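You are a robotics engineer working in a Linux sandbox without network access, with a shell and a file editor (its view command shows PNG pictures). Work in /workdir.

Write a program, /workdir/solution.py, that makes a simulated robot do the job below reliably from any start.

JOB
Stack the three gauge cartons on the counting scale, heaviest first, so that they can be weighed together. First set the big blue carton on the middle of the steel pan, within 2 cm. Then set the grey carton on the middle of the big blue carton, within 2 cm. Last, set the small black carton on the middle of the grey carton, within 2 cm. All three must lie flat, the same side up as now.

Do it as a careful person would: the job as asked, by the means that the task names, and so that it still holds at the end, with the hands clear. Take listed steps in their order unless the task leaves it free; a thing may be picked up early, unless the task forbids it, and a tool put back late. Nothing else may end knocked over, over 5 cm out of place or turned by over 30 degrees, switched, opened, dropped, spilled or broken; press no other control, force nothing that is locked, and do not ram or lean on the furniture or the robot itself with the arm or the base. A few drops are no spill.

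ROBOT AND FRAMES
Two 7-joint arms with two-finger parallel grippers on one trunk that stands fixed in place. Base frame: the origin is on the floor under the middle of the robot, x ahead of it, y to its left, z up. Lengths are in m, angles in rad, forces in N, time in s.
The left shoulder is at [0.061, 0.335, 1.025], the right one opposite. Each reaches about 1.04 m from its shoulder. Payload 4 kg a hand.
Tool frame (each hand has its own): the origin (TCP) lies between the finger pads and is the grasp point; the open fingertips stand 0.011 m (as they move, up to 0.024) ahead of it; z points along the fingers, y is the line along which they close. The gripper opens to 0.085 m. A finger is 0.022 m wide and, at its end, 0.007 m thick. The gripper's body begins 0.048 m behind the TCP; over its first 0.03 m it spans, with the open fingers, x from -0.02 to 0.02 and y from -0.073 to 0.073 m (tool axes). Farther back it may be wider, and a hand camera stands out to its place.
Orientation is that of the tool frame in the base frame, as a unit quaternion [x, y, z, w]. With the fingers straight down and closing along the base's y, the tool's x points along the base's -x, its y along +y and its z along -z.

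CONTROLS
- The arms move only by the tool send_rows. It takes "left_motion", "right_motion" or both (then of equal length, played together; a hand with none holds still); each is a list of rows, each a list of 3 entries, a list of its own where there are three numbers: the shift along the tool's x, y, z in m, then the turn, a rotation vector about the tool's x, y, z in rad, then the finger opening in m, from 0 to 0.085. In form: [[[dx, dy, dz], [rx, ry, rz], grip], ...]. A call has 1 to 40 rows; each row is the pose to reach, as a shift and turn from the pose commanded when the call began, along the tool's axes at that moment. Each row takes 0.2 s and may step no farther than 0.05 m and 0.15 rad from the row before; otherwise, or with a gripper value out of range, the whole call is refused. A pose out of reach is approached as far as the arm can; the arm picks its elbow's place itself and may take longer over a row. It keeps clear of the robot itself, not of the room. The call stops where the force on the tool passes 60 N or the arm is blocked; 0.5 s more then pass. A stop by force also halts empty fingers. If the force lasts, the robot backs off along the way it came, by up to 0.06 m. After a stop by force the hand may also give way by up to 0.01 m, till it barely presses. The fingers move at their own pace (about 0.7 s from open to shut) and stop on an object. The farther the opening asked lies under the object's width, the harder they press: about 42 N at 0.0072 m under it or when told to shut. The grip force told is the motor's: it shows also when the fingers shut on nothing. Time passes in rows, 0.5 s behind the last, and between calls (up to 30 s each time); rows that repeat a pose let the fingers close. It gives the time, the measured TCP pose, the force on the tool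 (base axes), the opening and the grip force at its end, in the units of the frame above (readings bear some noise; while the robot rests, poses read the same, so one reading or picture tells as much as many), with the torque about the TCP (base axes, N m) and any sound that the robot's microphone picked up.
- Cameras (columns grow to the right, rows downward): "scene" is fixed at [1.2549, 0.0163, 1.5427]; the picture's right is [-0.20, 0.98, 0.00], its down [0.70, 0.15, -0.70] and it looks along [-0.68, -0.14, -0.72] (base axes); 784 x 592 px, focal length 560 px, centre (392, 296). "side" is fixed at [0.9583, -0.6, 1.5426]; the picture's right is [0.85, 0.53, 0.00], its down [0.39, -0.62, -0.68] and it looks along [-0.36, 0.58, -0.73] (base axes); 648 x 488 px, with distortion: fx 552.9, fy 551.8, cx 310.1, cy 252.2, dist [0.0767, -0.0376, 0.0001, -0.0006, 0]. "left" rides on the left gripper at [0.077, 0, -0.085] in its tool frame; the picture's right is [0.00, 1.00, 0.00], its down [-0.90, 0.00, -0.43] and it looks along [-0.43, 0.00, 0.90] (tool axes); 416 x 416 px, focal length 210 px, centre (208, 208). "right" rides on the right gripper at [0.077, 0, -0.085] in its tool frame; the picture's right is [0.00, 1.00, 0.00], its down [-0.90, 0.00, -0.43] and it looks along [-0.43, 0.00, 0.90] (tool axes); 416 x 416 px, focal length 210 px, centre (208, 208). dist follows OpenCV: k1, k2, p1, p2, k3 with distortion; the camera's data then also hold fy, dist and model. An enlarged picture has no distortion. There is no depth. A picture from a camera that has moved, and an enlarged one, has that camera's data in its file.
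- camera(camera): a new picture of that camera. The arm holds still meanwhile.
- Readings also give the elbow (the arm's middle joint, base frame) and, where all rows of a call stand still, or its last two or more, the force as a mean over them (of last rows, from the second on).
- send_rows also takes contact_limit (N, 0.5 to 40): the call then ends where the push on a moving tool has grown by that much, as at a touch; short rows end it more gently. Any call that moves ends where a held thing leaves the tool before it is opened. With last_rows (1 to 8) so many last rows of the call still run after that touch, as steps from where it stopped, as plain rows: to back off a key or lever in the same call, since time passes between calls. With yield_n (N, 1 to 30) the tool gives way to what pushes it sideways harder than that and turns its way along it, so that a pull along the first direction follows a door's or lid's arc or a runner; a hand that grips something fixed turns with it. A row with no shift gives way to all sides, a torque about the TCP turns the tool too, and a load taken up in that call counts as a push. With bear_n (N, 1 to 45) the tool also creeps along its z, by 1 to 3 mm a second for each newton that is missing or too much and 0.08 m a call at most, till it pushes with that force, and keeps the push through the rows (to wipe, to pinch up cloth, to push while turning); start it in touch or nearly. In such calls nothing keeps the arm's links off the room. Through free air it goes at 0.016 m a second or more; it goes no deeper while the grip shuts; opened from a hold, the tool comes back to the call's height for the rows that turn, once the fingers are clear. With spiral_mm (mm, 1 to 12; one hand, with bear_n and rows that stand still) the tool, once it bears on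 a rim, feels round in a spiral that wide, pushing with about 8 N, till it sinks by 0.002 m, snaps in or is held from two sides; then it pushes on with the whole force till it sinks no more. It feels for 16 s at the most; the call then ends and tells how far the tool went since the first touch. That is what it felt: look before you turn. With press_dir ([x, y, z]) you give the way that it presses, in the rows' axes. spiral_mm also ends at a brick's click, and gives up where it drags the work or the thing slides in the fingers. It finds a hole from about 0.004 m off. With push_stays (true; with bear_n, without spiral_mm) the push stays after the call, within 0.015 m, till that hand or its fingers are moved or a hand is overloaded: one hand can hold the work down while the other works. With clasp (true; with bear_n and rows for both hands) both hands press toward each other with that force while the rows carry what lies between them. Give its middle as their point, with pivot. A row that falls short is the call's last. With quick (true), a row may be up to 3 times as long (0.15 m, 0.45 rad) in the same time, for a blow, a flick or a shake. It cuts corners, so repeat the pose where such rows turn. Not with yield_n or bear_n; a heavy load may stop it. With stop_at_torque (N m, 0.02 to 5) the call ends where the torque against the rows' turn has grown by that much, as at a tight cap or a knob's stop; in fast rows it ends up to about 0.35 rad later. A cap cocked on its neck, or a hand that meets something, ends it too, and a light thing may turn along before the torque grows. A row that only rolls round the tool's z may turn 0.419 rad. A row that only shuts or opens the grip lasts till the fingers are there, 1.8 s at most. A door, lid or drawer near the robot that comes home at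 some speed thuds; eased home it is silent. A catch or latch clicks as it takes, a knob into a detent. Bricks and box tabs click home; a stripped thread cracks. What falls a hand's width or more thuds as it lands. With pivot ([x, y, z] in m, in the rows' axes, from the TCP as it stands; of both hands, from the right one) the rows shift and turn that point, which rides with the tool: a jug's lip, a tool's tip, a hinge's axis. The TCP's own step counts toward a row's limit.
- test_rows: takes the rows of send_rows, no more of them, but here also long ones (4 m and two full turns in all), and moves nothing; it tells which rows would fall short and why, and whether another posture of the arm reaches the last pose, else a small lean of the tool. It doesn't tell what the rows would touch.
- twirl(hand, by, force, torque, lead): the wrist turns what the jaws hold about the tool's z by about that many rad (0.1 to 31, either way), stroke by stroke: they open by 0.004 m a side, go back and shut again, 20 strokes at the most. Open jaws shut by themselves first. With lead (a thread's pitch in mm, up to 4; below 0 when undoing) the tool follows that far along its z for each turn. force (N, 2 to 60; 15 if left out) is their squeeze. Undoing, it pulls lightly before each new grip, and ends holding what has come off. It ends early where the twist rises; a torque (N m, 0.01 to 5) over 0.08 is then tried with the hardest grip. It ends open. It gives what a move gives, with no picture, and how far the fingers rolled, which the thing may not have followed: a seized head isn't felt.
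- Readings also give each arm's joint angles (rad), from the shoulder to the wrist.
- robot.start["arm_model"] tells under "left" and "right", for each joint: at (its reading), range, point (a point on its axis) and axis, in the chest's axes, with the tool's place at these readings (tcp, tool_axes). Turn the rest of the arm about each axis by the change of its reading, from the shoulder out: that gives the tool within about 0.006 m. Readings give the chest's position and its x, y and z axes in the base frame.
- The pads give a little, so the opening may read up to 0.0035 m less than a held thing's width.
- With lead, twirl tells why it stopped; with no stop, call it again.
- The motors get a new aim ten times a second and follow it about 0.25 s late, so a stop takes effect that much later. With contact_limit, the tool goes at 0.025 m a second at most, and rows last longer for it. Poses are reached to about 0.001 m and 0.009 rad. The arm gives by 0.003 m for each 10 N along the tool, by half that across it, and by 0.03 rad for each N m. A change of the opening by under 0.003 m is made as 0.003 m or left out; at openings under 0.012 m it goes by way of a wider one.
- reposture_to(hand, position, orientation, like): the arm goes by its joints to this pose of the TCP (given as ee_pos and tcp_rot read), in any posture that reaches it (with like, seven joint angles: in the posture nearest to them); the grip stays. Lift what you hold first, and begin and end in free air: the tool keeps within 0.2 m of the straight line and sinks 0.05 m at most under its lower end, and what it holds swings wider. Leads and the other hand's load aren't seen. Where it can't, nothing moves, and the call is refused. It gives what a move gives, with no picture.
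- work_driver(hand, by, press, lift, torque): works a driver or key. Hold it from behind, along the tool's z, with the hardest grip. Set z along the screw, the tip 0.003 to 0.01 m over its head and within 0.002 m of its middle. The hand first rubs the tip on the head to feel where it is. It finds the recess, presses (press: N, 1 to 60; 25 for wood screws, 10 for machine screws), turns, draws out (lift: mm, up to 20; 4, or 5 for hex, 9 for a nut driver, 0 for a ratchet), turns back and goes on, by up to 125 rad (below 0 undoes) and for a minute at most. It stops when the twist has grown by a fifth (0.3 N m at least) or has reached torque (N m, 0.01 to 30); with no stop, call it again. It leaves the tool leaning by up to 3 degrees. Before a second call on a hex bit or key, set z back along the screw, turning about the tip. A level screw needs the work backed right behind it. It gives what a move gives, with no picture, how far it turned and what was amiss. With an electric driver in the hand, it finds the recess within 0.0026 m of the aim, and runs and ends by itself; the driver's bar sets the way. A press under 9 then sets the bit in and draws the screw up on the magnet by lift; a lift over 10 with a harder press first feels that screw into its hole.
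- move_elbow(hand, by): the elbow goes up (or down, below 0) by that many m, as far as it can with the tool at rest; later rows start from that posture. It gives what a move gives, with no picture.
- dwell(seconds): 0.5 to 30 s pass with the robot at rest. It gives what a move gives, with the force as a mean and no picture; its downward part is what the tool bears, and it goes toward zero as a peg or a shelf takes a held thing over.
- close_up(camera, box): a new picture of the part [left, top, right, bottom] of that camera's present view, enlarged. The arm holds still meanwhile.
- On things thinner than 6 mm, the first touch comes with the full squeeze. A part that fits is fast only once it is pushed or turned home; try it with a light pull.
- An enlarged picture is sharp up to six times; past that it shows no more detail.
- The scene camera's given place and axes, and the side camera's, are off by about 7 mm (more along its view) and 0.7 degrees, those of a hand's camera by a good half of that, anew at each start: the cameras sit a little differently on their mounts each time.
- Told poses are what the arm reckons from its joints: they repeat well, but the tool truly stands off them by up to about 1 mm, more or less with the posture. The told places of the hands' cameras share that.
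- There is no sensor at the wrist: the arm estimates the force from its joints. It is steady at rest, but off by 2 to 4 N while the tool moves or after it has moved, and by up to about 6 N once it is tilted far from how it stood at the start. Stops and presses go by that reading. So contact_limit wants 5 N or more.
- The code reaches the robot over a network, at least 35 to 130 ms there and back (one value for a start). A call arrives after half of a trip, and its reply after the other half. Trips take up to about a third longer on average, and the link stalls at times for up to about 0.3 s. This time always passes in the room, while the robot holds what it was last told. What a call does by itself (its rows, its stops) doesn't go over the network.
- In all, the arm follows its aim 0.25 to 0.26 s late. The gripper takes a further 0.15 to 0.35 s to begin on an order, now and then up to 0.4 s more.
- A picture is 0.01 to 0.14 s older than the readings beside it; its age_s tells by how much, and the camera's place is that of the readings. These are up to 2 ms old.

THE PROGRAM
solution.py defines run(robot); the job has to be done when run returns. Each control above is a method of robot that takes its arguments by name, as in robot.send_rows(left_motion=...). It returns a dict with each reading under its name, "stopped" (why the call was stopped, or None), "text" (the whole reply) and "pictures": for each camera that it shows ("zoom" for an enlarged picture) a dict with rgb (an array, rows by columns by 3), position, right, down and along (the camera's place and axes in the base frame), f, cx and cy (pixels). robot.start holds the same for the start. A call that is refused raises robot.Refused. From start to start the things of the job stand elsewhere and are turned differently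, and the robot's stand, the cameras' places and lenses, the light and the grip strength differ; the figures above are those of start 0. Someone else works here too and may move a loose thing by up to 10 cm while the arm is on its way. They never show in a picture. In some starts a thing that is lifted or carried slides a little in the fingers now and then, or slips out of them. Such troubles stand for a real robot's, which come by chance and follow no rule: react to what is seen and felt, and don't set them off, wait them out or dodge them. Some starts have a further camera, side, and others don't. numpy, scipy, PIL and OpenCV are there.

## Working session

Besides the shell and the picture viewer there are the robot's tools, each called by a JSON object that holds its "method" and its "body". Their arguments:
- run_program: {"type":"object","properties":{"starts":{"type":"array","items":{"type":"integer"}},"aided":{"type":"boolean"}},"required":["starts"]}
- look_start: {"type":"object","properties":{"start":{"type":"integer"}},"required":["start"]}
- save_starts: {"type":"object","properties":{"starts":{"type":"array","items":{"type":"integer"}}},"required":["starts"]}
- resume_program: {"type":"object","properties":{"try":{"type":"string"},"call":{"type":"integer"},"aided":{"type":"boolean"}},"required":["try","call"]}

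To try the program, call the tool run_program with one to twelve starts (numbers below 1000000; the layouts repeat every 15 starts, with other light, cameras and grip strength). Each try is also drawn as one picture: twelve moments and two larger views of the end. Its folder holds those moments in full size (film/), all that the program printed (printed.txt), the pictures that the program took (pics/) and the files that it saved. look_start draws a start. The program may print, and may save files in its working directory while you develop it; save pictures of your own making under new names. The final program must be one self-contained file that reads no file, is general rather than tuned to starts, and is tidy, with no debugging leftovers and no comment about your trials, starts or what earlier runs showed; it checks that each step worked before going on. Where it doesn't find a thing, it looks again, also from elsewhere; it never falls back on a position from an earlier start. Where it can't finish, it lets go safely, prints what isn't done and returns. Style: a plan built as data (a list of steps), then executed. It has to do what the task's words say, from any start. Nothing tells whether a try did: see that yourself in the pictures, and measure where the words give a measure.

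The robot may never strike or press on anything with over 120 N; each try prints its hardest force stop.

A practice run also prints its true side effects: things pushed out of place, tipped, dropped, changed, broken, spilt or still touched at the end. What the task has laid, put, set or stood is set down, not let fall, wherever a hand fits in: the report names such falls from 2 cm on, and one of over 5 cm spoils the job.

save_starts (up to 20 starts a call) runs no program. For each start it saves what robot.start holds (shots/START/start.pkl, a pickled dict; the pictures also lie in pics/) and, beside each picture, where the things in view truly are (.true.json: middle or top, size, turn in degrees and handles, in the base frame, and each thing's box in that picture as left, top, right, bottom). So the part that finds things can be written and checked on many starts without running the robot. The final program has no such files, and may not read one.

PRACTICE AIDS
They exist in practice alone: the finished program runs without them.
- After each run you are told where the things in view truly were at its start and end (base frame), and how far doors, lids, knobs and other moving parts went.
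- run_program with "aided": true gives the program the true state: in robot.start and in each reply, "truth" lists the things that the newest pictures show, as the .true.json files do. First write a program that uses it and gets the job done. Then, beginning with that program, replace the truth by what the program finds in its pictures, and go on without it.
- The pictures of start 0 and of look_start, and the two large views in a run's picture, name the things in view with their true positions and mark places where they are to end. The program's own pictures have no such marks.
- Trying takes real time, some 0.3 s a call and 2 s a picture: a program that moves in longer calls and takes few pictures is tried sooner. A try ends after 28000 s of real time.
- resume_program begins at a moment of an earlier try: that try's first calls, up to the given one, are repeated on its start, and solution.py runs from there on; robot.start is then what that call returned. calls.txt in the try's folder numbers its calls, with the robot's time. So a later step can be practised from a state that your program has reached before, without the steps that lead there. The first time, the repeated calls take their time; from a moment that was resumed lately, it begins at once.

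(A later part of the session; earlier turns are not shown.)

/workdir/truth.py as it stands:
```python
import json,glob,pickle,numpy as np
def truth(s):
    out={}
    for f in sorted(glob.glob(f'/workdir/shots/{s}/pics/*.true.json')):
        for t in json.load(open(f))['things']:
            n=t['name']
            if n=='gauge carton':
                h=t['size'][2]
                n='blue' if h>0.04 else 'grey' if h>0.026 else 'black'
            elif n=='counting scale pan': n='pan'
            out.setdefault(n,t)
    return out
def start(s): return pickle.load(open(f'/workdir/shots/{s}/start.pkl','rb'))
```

View /workdir/pics/a.png

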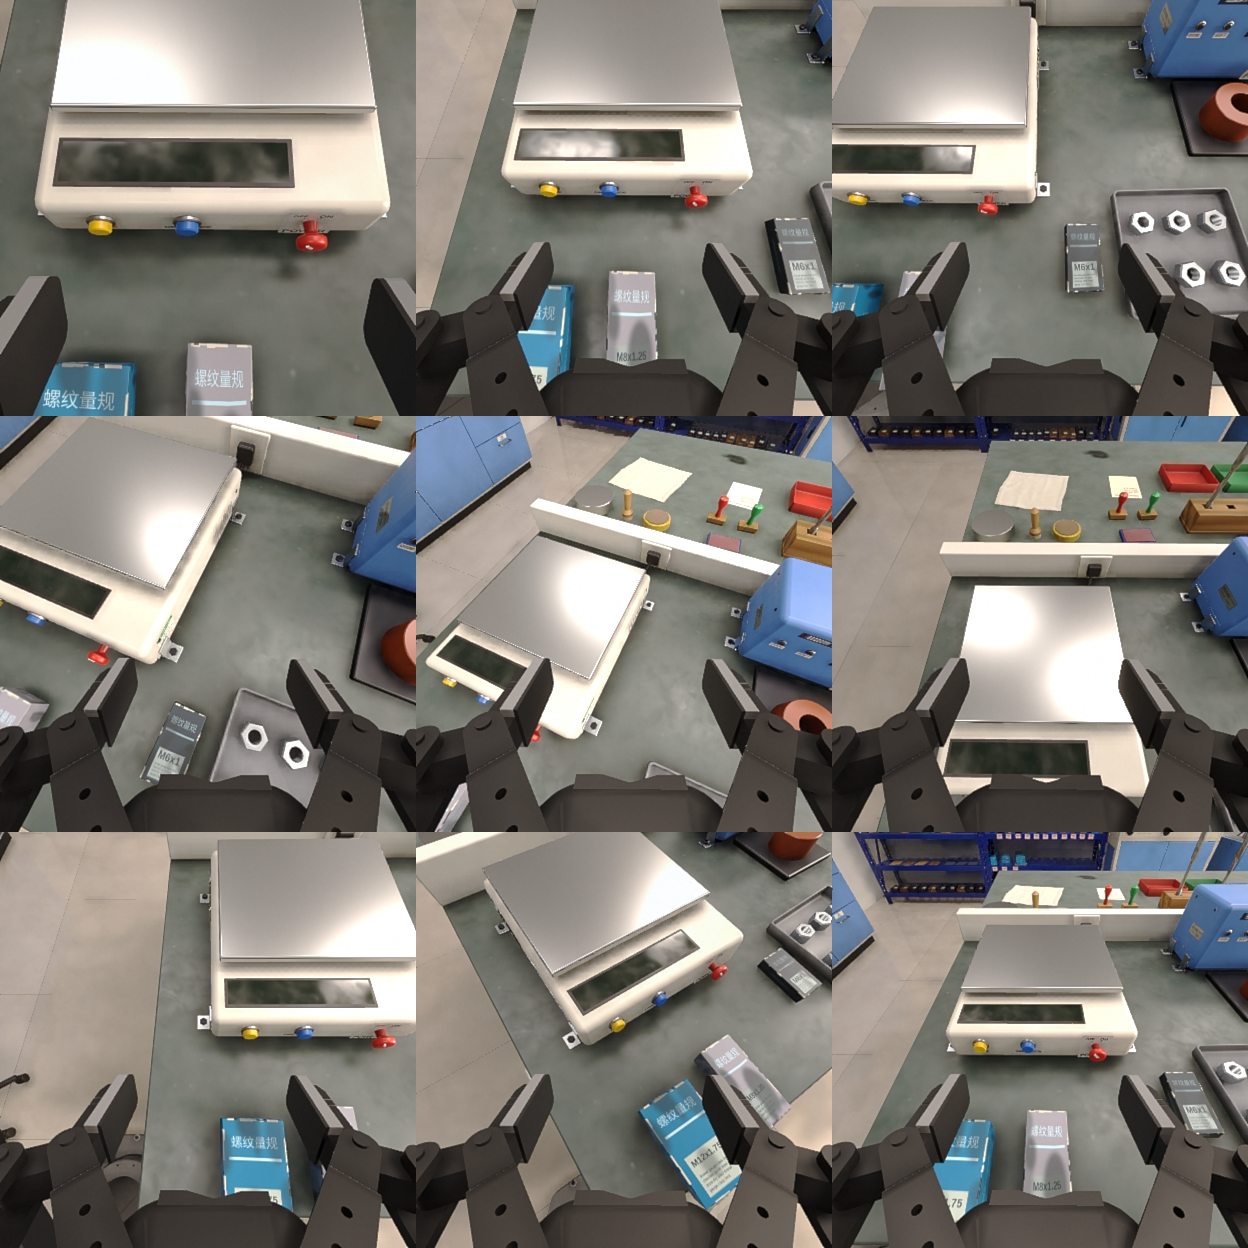

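```bash
cd /workdir; cat > dev.py <<'E'
import numpy as np, cv2, json, pickle, glob
from PIL import Image
from scipy.spatial.transform import Rotation as Rot
def proj(p,X):
    M=np.array([p['right'],p['down'],p['along']]); c=(np.asarray(X)-p['position'])@M.T
    x=c[...,0]/c[...,2]; y=c[...,1]/c[...,2]
    if p.get('dist') is not None:
        k1,k2,p1,p2,k3=p['dist']; r=x*x+y*y; g=1+k1*r+k2*r*r+k3*r**3
        x,y=x*g+2*p1*x*y+p2*(r+2*x*x),y*g+p1*(r+2*y*y)+2*p2*x*y
    return np.stack([p['f']*x+p['cx'],p.get('fy',p['f'])*y+p['cy']],-1)
def plane(p,O,A,B,ra,rb,res):
    a=np.arange(ra[0],ra[1],res); b=np.arange(rb[1],rb[0],-res)
    X=np.asarray(O)+a[None,:,None]*np.asarray(A)+b[:,None,None]*np.asarray(B)
    uv=proj(p,X).astype(np.float32)-.5
    return cv2.remap(p['rgb'],uv[...,0],uv[...,1],cv2.INTER_LINEAR)
def grid(im,ra,rb,res,step,col=(255,0,0)):
    im=im.copy(); o=im.copy()
    for a in np.arange(np.ceil(ra[0]/step)*step,ra[1],step):
        x=int(round((a-ra[0])/res)); cv2.line(o,(x,0),(x,im.shape[0]),col,1); cv2.putText(im,f'{a*1000:.0f}',(x+2,10),0,.35,(255,255,0),1)
    for b in np.arange(np.ceil(rb[0]/step)*step,rb[1],step):
        y=int(round((rb[1]-b)/res)); cv2.line(o,(0,y),(im.shape[1],y),col,1); cv2.putText(im,f'{b*1000:.0f}',(0,y-2),0,.35,(255,255,0),1)
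    return cv2.addWeighted(im,.65,o,.35,0)
def sheet(ims,cols,path):
    h=max(i.shape[0] for i in ims); w=max(i.shape[1] for i in ims); rows=-(-len(ims)//cols)
    W=np.zeros((rows*h,cols*w,3),np.uint8)
    for k,i in enumerate(ims): W[k//cols*h:k//cols*h+i.shape[0],k%cols*w:k%cols*w+i.shape[1]]=i
    Image.fromarray(W).save(path)
def pic(r): return list(r['pictures'].values())[0]
E
cat > solution.py <<'E'
import numpy as np, pickle
from scipy.spatial.transform import Rotation as Rot
def toolR(head,tilt):
    d=np.array([np.cos(head),np.sin(head),0]); up=np.array([0,0,1.])
    z=np.sin(tilt)*d-np.cos(tilt)*up; x=np.cos(tilt)*d+np.sin(tilt)*up
    return np.column_stack([x,np.cross(z,x),z])
def run(robot):
    st={'r':robot.start}; log={}
    def pose(h): return np.array(st['r'][h+'_ee_pos']),Rot.from_quat(st['r'][h+'_tcp_rot']).as_matrix()
    def rows(h,p,R,g,step=.04,turn=.13):
        p0,R0=pose(h); d=R0.T@(p-p0); rv=Rot.from_matrix(R0.T@R).as_rotvec()
        n=int(max(1,np.ceil(np.linalg.norm(d)/step),np.ceil(np.linalg.norm(rv)/turn)))
        return [[list(d*i/n),list(rv*i/n),g] for i in range(1,n+1)]
    def go(h,p,R,g=.085,**k):
        r=robot.send_rows(**{h+'_motion':rows(h,np.array(p),R,g)},**k); st['r']=r
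        q,Q=pose(h); print('go',h,np.round(p,3),'err',np.round(q-p,4),r['stopped'],r[h+'_width'])
        return r
    def snap(name,c,box=None):
        r=robot.camera(camera=c) if box is None else robot.close_up(camera=c,box=[int(b) for b in box])
        log[name]=r; return r
    def zoom(name,c,X,half):
        p=robot.start['pictures'][c]; d=np.array(X)-p['position']; z=d@p['along']
        u=p['f']*(d@p['right'])/z+p['cx']; v=p['f']*(d@p['down'])/z+p['cy']; h=p['f']*half/z
        snap(name,c,[u-h,v-h,u+h,v+h])
    pan=[t for t in robot.start['truth'] if t['name']=='counting scale pan'][0]
    a=np.radians(pan['yaw']); U=np.array([np.cos(a),np.sin(a),0]); V=np.array([-np.sin(a),np.cos(a),0]); C=np.array(pan['top']); head=a+np.pi/2
    go('left',[.35,.42,1.15],pose('left')[1])
    # gripper seen square on by the scene camera
    p=robot.start['pictures']['scene']; P=np.array([.62,-.12,1.0]); d=P-p['position']; d/=np.linalg.norm(d)
    y=np.cross(d,[0,0,1.]); y/=np.linalg.norm(y); x=-d; z=np.cross(x,y)
    if z[2]>0: y=-y; z=-z
    R=np.column_stack([x,y,z]); print(R)
    st['r']=robot.reposture_to(hand='right',position=list(P),orientation=list(Rot.from_matrix(R).as_quat()))
    for g in (.085,.06,.03,0.):
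        go('right',P,R,g); zoom(f'front{g}','scene',P-.05*z,.1); snap(f'hand{g}','right')
    zoom('frontwide','scene',P-.1*z,.2)
    R2=R@Rot.from_rotvec([0,0,-np.pi/2]).as_matrix()
    go('right',P,R2,.06); zoom('side','scene',P-.05*z,.1); zoom('sidewide','scene',P-.1*z,.2)
    st['r']=robot.reposture_to(hand='right',position=list(C-.3*V+[0,0,.17]),orientation=list(Rot.from_matrix(toolR(head,.7)).as_quat()))
    go('right',*pose('right'),.085)
    for t in robot.start['truth']:
        if t['name']=='gauge carton':
            c=np.array(t['centre']); h=t['size'][2]
            for k,dh in enumerate((0,.5,-.5)):
                R=toolR(head+dh,np.radians(35)); D=np.array([np.cos(head+dh),np.sin(head+dh),0])
                go('right',c+[0,0,.11]-.04*D,R); r=snap(f'c{h}_{k}','right')
                if k==0: snap(f'z{h}','right',[104,130,312,338])
    for k,(u,v,z,dh,t) in enumerate([(0,-.2,.1,0,40),(0,-.1,.15,0,40),(.2,-.25,.05,.6,50),(.25,-.2,.05,.9,55),(.1,-.33,.02,0,55),(-.1,-.33,.02,0,55)]):
        go('right',C+u*U+v*V+[0,0,z],toolR(head+dh,np.radians(t))); snap(f's{k}','right')
    pickle.dump(log,open('log.pkl','wb'))
E
```

```text
(no output)
```

{"method": "run_program", "body": {"starts": [2], "aided": true}}

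```text
start 2: the program ran to its end; ended at 58 s after 53 calls; force stops 0; side effects: none; picture: runs/003_start2/film.png
truly, at the start (base frame, m): gauge carton middle [0.448, -0.098, 0.822], turned -45.0 degrees; counting scale pan top [0.778, 0.099, 0.888], turned -45.0 degrees; gauge carton middle [0.532, -0.156, 0.817], turned -45.0 degrees; gauge carton middle [0.73, -0.24, 0.809], turned -45.0 degrees; counting scale tare button middle [0.568, 0.016, 0.847], slid to -0.0 (shut 0.0, open 0.003); counting scale one piece button middle [0.617, -0.033, 0.847], slid to -0.0 (shut 0.0, open 0.003); scale pan middle [0.778, 0.099, 0.883], slid to -0.0 (shut -0.002, open 0.006); counting scale power switch middle [0.682, -0.11, 0.845], turned to 0.0 degrees (shut 0.0, open 70.0)
truly, at the end (base frame, m): gauge carton middle [0.448, -0.098, 0.822], turned -45.0 degrees; counting scale pan top [0.778, 0.099, 0.888], turned -45.0 degrees; gauge carton middle [0.532, -0.156, 0.817], turned -45.0 degrees; gauge carton middle [0.73, -0.24, 0.809], turned -45.0 degrees; counting scale tare button middle [0.568, 0.016, 0.847], slid to -0.0 (shut 0.0, open 0.003); counting scale one piece button middle [0.617, -0.033, 0.847], slid to -0.0 (shut 0.0, open 0.003); counting scale power switch middle [0.682, -0.11, 0.845], turned to 0.0 degrees (shut 0.0, open 70.0); first sorting bench top drawer middle [0.665, -0.141, 0.665], slid to 0.0 (shut 0.0, open 0.38); scale pan middle [0.778, 0.099, 0.883], slid to -0.0 (shut -0.002, open 0.006); large hex nut middle [0.775, -0.317, 0.812], turned -70.0 degrees; large hex nut middle [0.822, -0.266, 0.812], turned -63.0 degrees
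truly, parts that move: counting scale tare button slides from 0 (shut) to 3 (open) mm: -0 at the start, -0 to -0 on the way, -0 at the end; counting scale one piece button slides from 0 (shut) to 3 (open) mm: -0 at the start, -0 to -0 on the way, -0 at the end; scale pan slides from -2 (shut) to 6 (open) mm: -0 at the start, -0 to -0 on the way, -0 at the end; counting scale power switch turns from 0 (shut) to 70 (open) degrees: 0 at the start, 0 to 0 on the way, 0 at the end; first sorting bench top drawer slides from 0 (shut) to 380 (open) mm: 0 at the start, 0 to 0 on the way, 0 at the end
go left [0.35 0.42 1.15] err [-0.0003  0.0001 -0.0004] None 0.0852
[[ 0.70497691  0.27426099  0.6540554 ]
 [ 0.20105714 -0.9616553   0.18653449]
 [ 0.68013498 -0.         -0.73308691]]
go right [ 0.62 -0.12  1.  ] err [ 0.0002  0.0003 -0.0001] None 0.0852
go right [ 0.62 -0.12  1.  ] err [ 0.0002 -0.0006  0.0006] None 0.06
go right [ 0.62 -0.12  1.  ] err [-0.001   0.0004 -0.0005] None 0.03
go right [ 0.62 -0.12  1.  ] err [ 0.0005 -0.0001 -0.0002] None 0.0
go right [ 0.62 -0.12  1.  ] err [-0.0001 -0.0001  0.0005] None 0.0604
go right [ 0.566 -0.113  1.059] err [-0.0001  0.     -0.0014] None 0.0852
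go right [ 0.42  -0.126  0.932] err [-0.0001 -0.0011  0.0009] None 0.0852
go right [ 0.437 -0.136  0.932] err [ 0.0007 -0.     -0.0005] None 0.0852
go right [ 0.41  -0.109  0.932] err [-0.0006  0.0003  0.0002] None 0.0852
go right [ 0.504 -0.184  0.927] err [ 0.0002 -0.0006  0.0005] None 0.0852
go right [ 0.521 -0.194  0.927] err [ 0.0003  0.0004 -0.0003] None 0.0852
go right [ 0.494 -0.167  0.927] err [-0.0005 -0.0001  0.0004] None 0.0852
go right [ 0.702 -0.268  0.919] err [-0.0006 -0.0007 -0.0018] None 0.0852
go right [ 0.719 -0.278  0.919] err [ 0.0001 -0.0002  0.0001] None 0.0852
go right [ 0.692 -0.251  0.919] err [ 0.0005 -0.0006 -0.0003] None 0.0852
go right [ 0.637 -0.042  0.988] err [-0.0006 -0.0001  0.0012] None 0.0852
go right [0.707 0.028 1.038] err [-0.0004  0.0004 -0.0006] None 0.0852
go right [ 0.743 -0.219  0.938] err [0.001  0.0024 0.0014] None 0.0852
go right [ 0.813 -0.219  0.938] err [-0.0325 -0.0003 -0.0006] None 0.0852
go right [ 0.615 -0.205  0.908] err [-0.0004 -0.0005 -0.0008] None 0.0852
go right [ 0.474 -0.064  0.908] err [-0.0001  0.0003  0.0003] None 0.0852
```

```bash
cd /workdir; cat > t1.py <<'E'
from dev import *
L=pickle.load(open('runs/003_start2/log.pkl','rb'))
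ims=[]
for n,ax in (('front0.085',1),('front0.06',1),('side',0),('sidewide',0)):
    r=L[n]; p=pic(r); P=np.array(r['right_ee_pos']); R=Rot.from_quat(r['right_tcp_rot']).as_matrix()
    if n=='sidewide': ra,rb,res,st=(-.15,.15),(-.03,.27),.0005,.02
    else: ra,rb,res,st=(-.09,.09),(-.04,.14),.0003,.01
    ims.append(grid(np.uint8(255*(plane(p,P,R[:,ax],-R[:,2],ra,rb,res)/255)**.6),ra,rb,res,st))
sheet(ims,2,'pics/a.png')
ims=[pic(L[k])['rgb'] for k in ('z0.045','z0.034','z0.018','c0.045_1','c0.034_2','c0.018_1','s0','s3','s4')]
sheet(ims,3,'pics/b.png')
E
python3 t1.py
```

```text
Traceback (most recent call last):
  File "/workdir/t1.py", line 5, in <module>
    r=L[n]; p=pic(r); P=np.array(r['right_ee_pos']); R=Rot.from_quat(r['right_tcp_rot']).as_matrix()
                                 ~^^^^^^^^^^^^^^^^
KeyError: 'right_ee_pos'
```

View /workdir/pics/a.png

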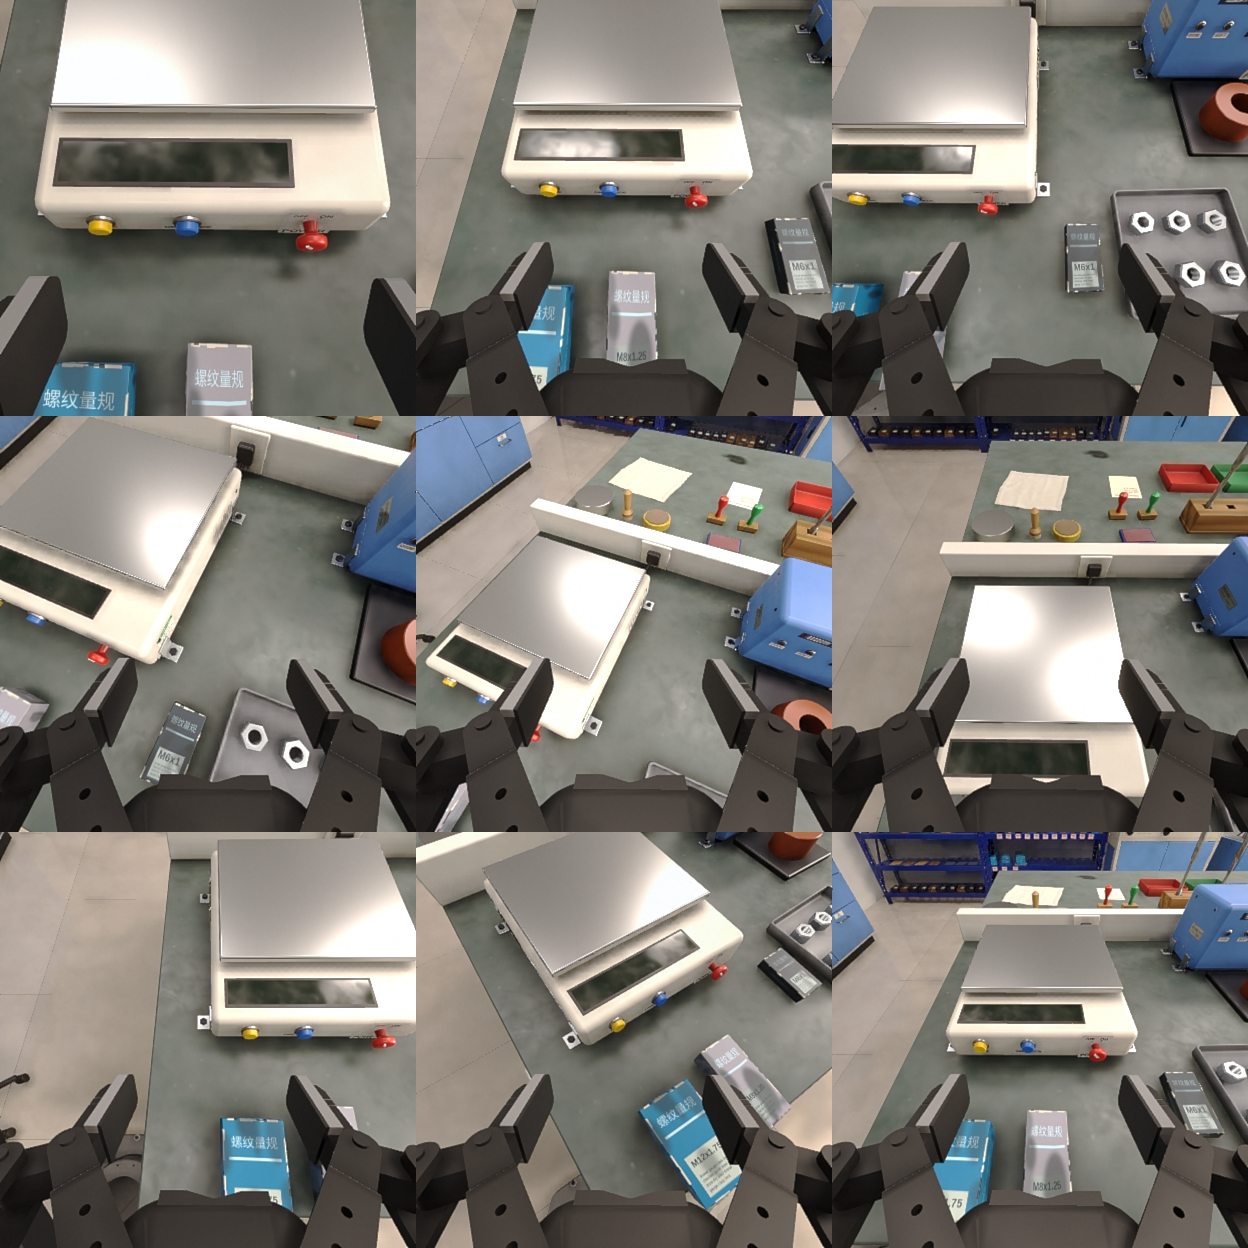

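View /workdir/pics/b.png

```text
The path /workdir/pics/b.png does not exist. Please provide a valid path.
```

```bash
cd /workdir; cat > t1.py <<'E'
from dev import *
L=pickle.load(open('runs/003_start2/log.pkl','rb'))
print(L['hand0.06'].keys())
ims=[]
P=np.array([.62,-.12,1.]); R0=np.array([[ 0.70497691,0.27426099,0.6540554],[0.20105714,-0.9616553,0.18653449],[0.68013498,0,-0.73308691]])
for n,ax in (('front0.085',1),('front0.06',1),('side',0),('sidewide',0)):
    r=L[n]; p=pic(r); R=R0 if ax else R0@Rot.from_rotvec([0,0,-np.pi/2]).as_matrix()
    if n=='sidewide': ra,rb,res,st=(-.15,.15),(-.03,.27),.0005,.02
    else: ra,rb,res,st=(-.09,.09),(-.04,.14),.0003,.01
    ims.append(grid(np.uint8(255*(plane(p,P,R[:,ax],-R[:,2],ra,rb,res)/255)**.6),ra,rb,res,st))
sheet(ims,2,'pics/a.png')
ims=[pic(L[k])['rgb'] for k in ('z0.045','z0.034','z0.018','c0.045_1','c0.034_2','c0.018_1')]
sheet(ims,3,'pics/b.png')
E
python3 t1.py && echo ok
```

```text
dict_keys(['stopped', 'text', 'taken', 'truth', 'pictures'])
ok
```

View /workdir/pics/a.png

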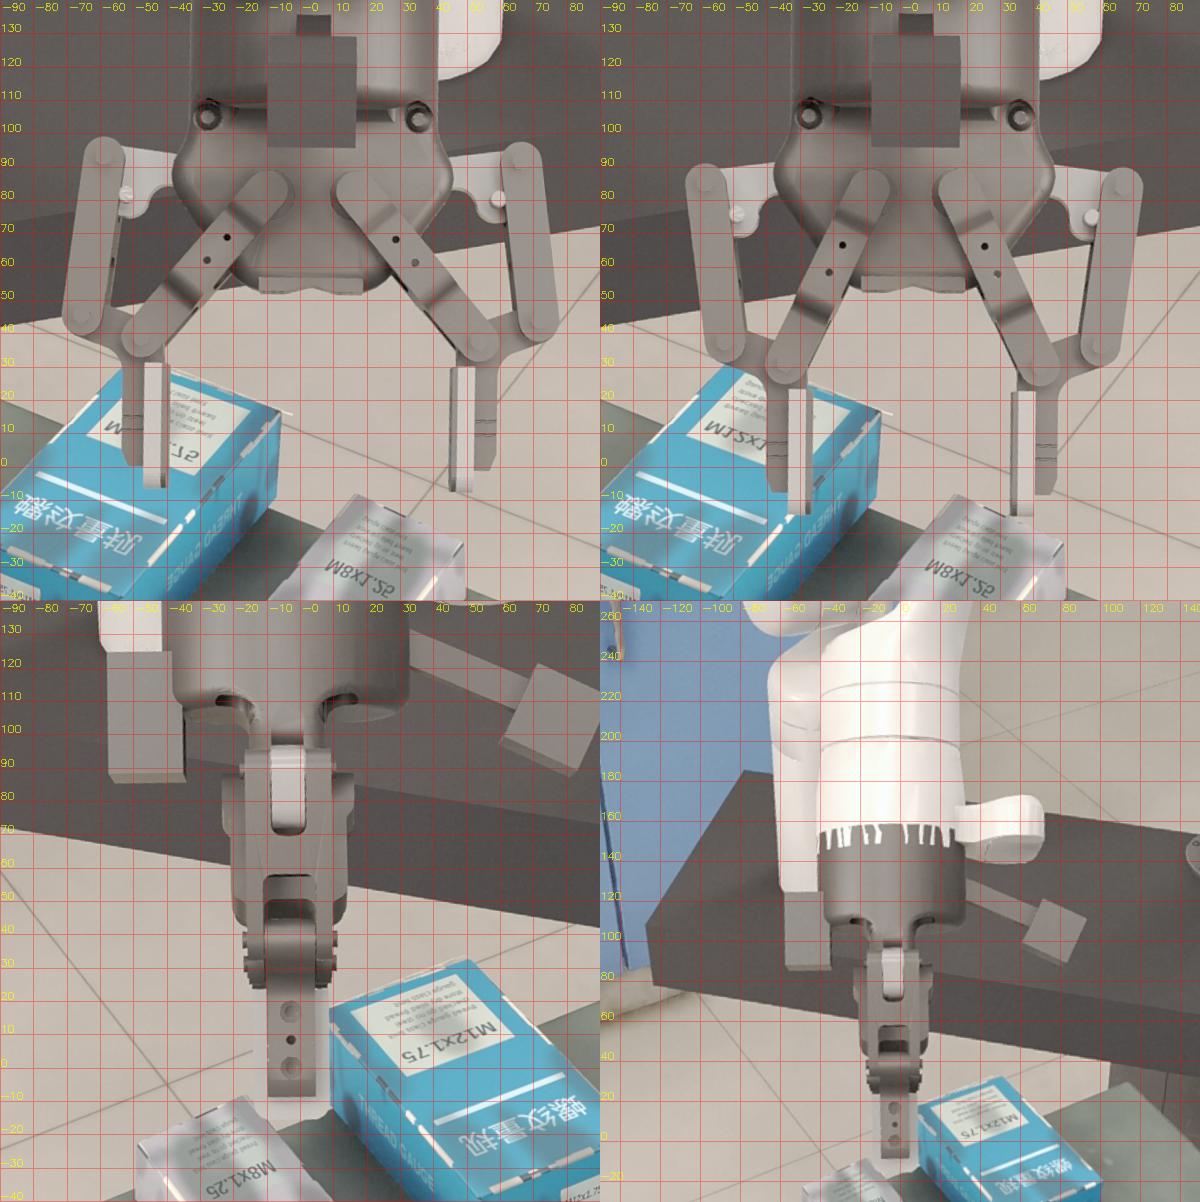

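View /workdir/pics/b.png

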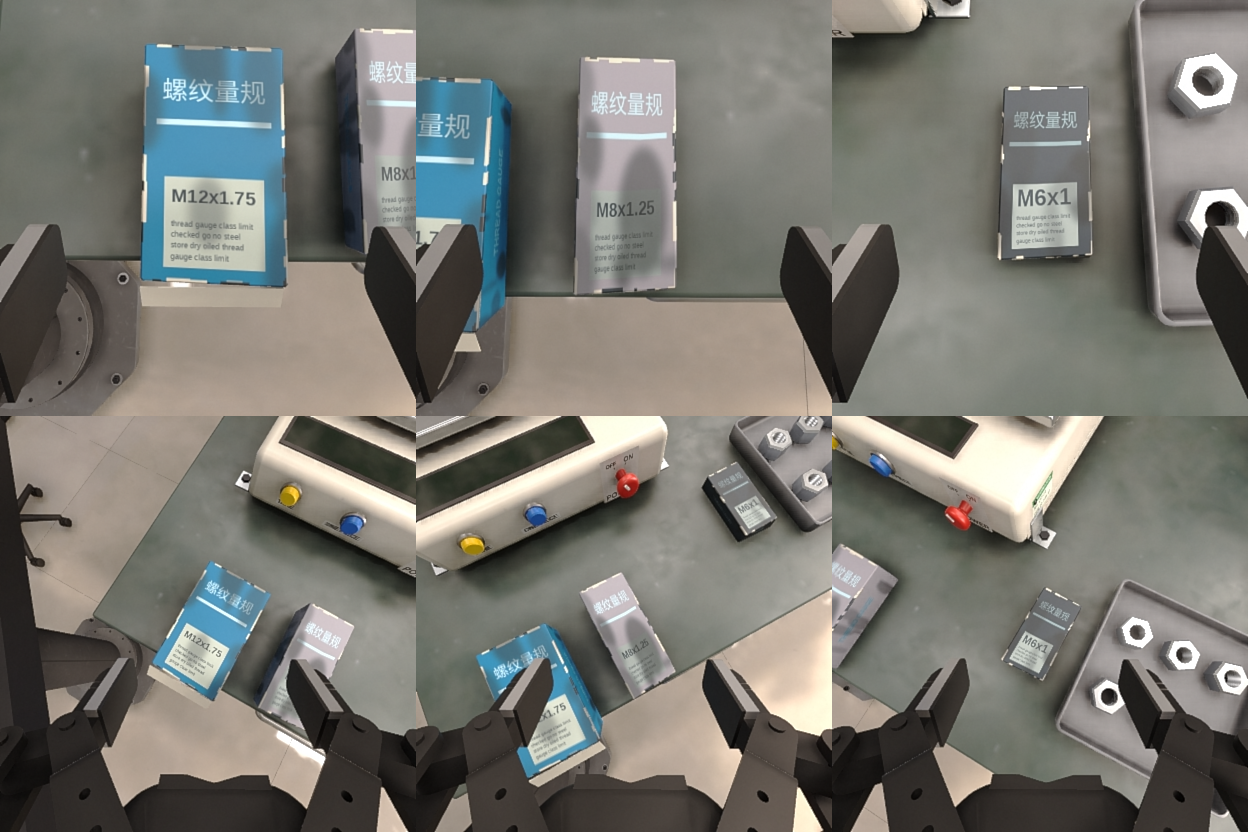

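```bash
cd /workdir; cat > t1.py <<'E'
from dev import *
L=pickle.load(open('runs/003_start2/log.pkl','rb'))
L2=pickle.load(open('runs/002_start2/log.pkl','rb'))
a=pic(L['sidewide'])['rgb']; b=pic(L['frontwide'])['rgb']; print(a.shape)
c=cv2.resize(pic(L2[3])['rgb'][0:330,200:530],(500,500)); d=cv2.resize(pic(L2[4])['rgb'][0:330,60:390],(500,500))
g=lambda i:np.uint8(255*(cv2.resize(i,(400,400),interpolation=cv2.INTER_AREA)/255)**.7)
sheet([g(a),g(b),g(c),g(d)],4,'pics/a.png')
E
python3 t1.py && echo ok
```

```text
(592, 784, 3)
ok
```

View /workdir/pics/a.png

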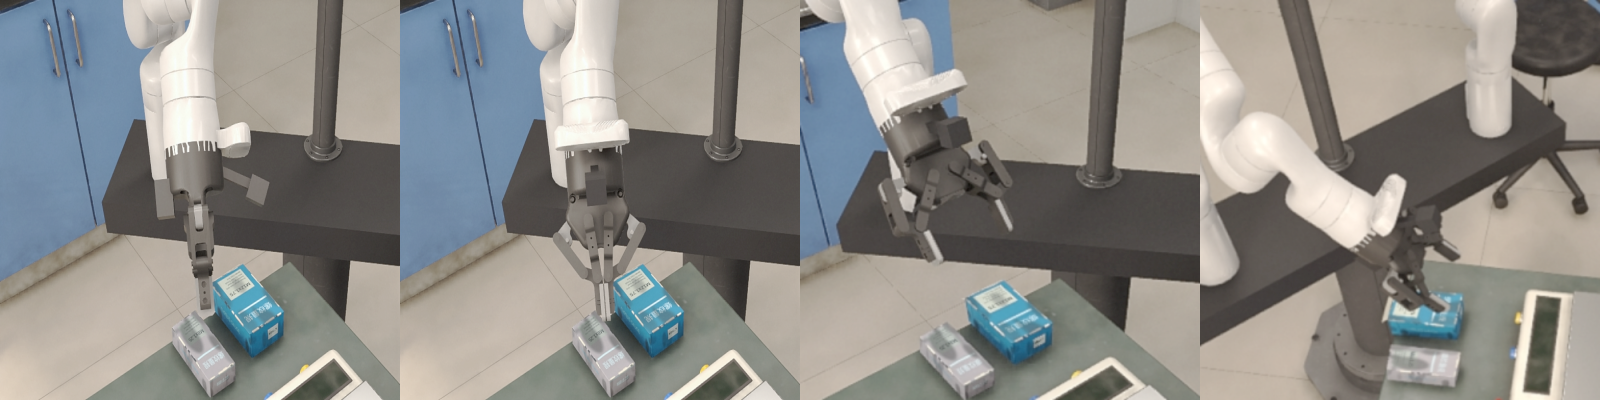

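```bash
cd /workdir; cat > t2.py <<'E'
from dev import *
from scipy.optimize import least_squares
L=pickle.load(open('runs/003_start2/log.pkl','rb'))
names=[k for k in L if k[0] in 'cz' or k in ('s0','s1','s2','s3','s4','s5')]
V=[pic(L[k]) for k in names]
# SIFT bundle adjustment for the mount only
sift=cv2.SIFT_create(contrastThreshold=.02); F=[]
for p in V:
    g=cv2.cvtColor(p['rgb'],cv2.COLOR_RGB2GRAY); k,d=sift.detectAndCompute(g,None); F.append((np.array([a.pt for a in k])+.25,d))
def rays(p,uv,x):
    M=np.array([p['right'],p['down'],p['along']]); r=np.c_[(uv-[p['cx'],p['cy']])/p['f'],np.ones(len(uv))]
    r=Rot.from_rotvec(x[3:6]).apply(r)@M; return p['position']+x[:3]@M, r/np.linalg.norm(r,axis=1)[:,None]
pairs=[]
for i in range(len(V)):
    for j in range(i):
        if np.linalg.norm(V[i]['position']-V[j]['position'])<.02: continue
        m=[a for a,b in cv2.BFMatcher().knnMatch(F[i][1],F[j][1],k=2) if a.distance<.65*b.distance]
        if not m: continue
        a=F[i][0][[q.queryIdx for q in m]]; b=F[j][0][[q.trainIdx for q in m]]
        pairs.append((i,j,a,b))
def tri(i,j,a,b,x):
    o1,r1=rays(V[i],a,x); o2,r2=rays(V[j],b,x); n=np.cross(r1,r2); s=np.linalg.norm(n,axis=1)+1e-9
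    t1=np.einsum('ij,ij->i',np.cross(o2-o1,r2),n)/s**2
    return (n@(o2-o1))/s,o1+t1[:,None]*r1,s
P2=[]
for i,j,a,b in pairs:
    e,X,s=tri(i,j,a,b,np.zeros(6)); k=(abs(e)<.008)&(X[:,2]>.78)&(X[:,2]<.9)&(s>.1)
    if k.sum(): P2.append((i,j,a[k],b[k]))
f=lambda x:np.concatenate([tri(*q,x)[0]/.0004 for q in P2]+[x/[.004,.004,.004,.007,.007,.007]])
r=least_squares(f,np.zeros(6),loss='cauchy',x_scale=.001); x=r.x; print(len(r.fun),np.round(x,4),np.median(abs(r.fun)))
def corr(p):
    q=dict(p); M=np.array([p['right'],p['down'],p['along']]); q['position']=p['position']+x[:3]@M
    M=Rot.from_rotvec(x[3:]).as_matrix().T@M; q['right'],q['down'],q['along']=M; return q
C={k:corr(pic(r)) for k,r in L.items() if k in names or k.startswith('hand')}
pickle.dump((C,x),open('cal3.pkl','wb'))
a=np.radians(-45); U=np.array([np.cos(a),np.sin(a),0]); W=np.array([-np.sin(a),np.cos(a),0])
ims=[]
for k,c in (('z0.045',[.448,-.098,.845]),('z0.034',[.532,-.156,.834]),('z0.018',[.73,-.24,.818])):
    ra,rb=(-.045,.045),(-.085,.075); ims.append(grid(plane(C[k],c,U,W,ra,rb,.0002),ra,rb,.0002,.01))
sheet(ims,3,'pics/a.png')
ims=[]
for k,z,ra,rb in (('s1',.888,(-.18,.18),(-.24,.16)),('s0',.875,(-.18,.18),(-.24,.16))):
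    ims.append(grid(plane(C[k],[.778,.099,z],U,W,ra,rb,.0005),ra,rb,.0005,.02))
sheet(ims,2,'pics/b.png')
E
python3 t2.py && echo ok
```

```text
1441 [-0.002   0.002   0.0017  0.005  -0.0052 -0.0065] 0.34135499016648546
ok
```

View /workdir/pics/a.png

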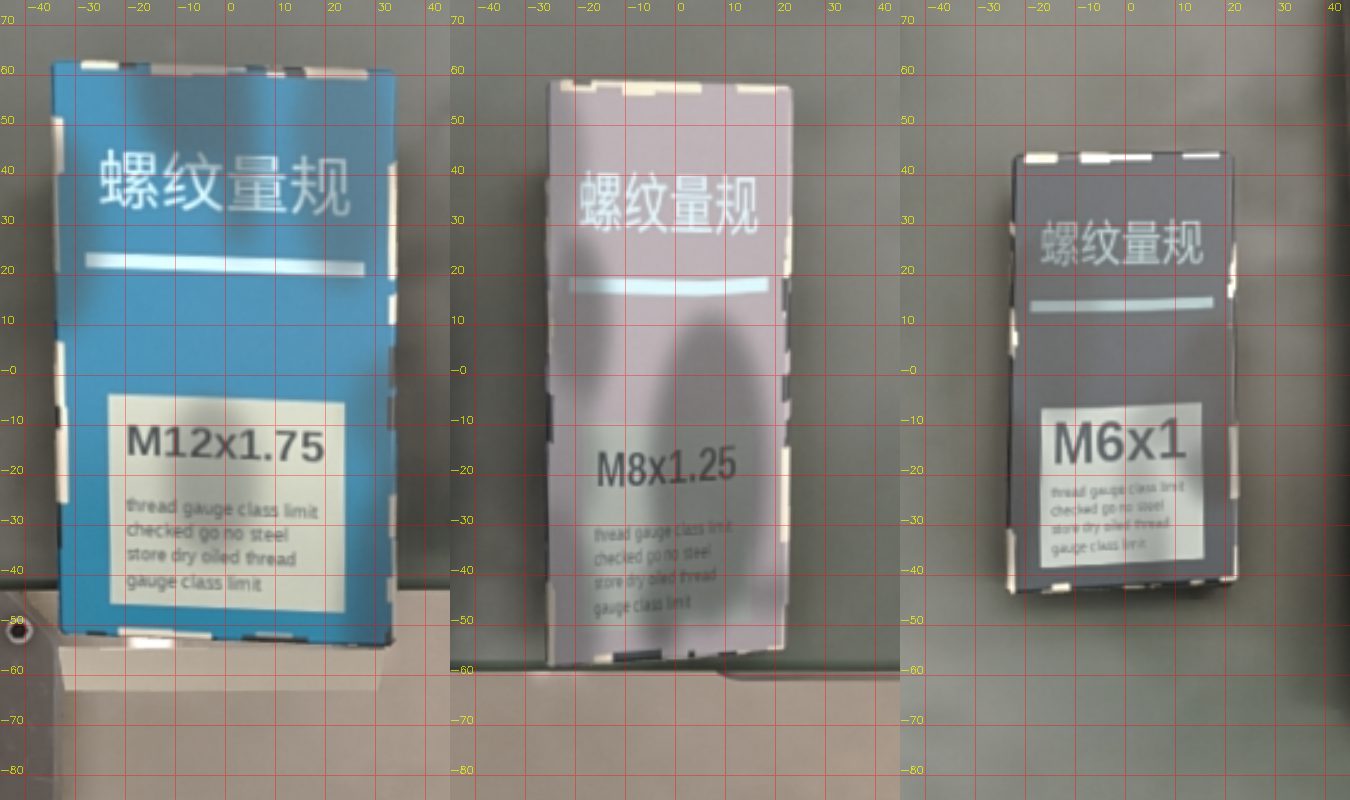

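View /workdir/pics/b.png

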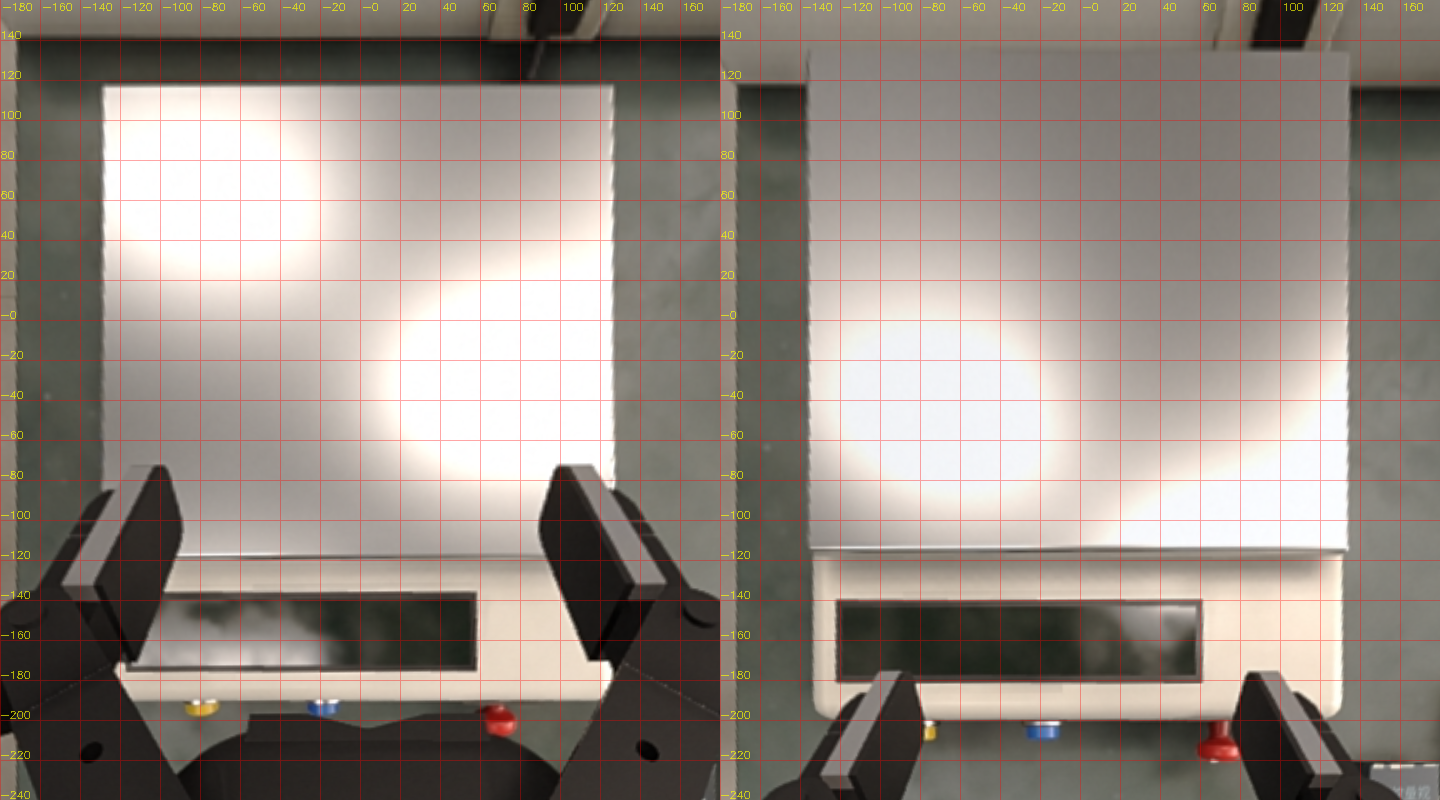

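```bash
cd /workdir; cat > t3.py <<'E'
from dev import *
from truth import *
C,x=pickle.load(open('cal3.pkl','rb'))
d=start(2)
for s in (0,2,5):
  d=start(s)
  for h in ('left','right'):
    p=d['pictures'][h]; R=Rot.from_quat(d[h+'_tcp_rot']).as_matrix()
    print(np.round(R.T@(p['position']-d[h+'_ee_pos']),4),np.round(R.T@p['down'],4),np.round(R.T@p['right'],4))
M=np.array([[0,1,0],[-.9032,0,-.4293],[-.4293,0,.9032]])
cam=dict(position=np.array([.077,0,-.0845])+x[:3]@M,f=210*5,cx=(208-60)*5,cy=(208-200)*5)
cam['right'],cam['down'],cam['along']=Rot.from_rotvec(x[3:]).as_matrix().T@M
ims=[]
for k,w in (('s1',.0852),('hand0.06',.06)):
    im=cv2.resize(np.uint8(255*(C[k]['rgb'][200:340,60:356]/255)**.6),None,fx=5,fy=5,interpolation=cv2.INTER_CUBIC)
    h=w/2; adv=np.sqrt(.0575**2-(.037-(.0426-h))**2)-.044
    for sg in (1,-1):
        for X in [(a,sg*b,c+adv) for a in (.011,-.011) for b in (h,h+.0075) for c in (.011,-.0265)]:
            u=proj(cam,np.array(X)); cv2.circle(im,(int(u[0]),int(u[1])),2,(255,0,0),-1)
    ims.append(im[100:600])
sheet(ims,1,'pics/a.png')
E
python3 t3.py && echo ok
```

```text
[ 0.0771  0.0001 -0.0843] [-0.9032 -0.0015 -0.4293] [-1.5e-03  1.0e+00 -5.0e-04]
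[ 0.0769  0.0002 -0.0844] [-9.034e-01 -5.000e-04 -4.288e-01] [-4.e-04  1.e+00 -5.e-04]
[ 0.077   0.0002 -0.084 ] [-9.030e-01 -1.000e-04 -4.295e-01] [-2.e-04  1.e+00  2.e-04]
[ 0.0764  0.0007 -0.0842] [-9.035e-01 -5.000e-04 -4.286e-01] [-1.1e-03  1.0e+00  8.0e-04]
[ 0.0769  0.0003 -0.0841] [-0.9018 -0.0015 -0.4321] [-5.0e-04  1.0e+00 -2.2e-03]
[ 0.0768  0.0001 -0.0844] [-0.9019  0.001  -0.432 ] [ 0.0011  1.     -0.    ]
ok
```

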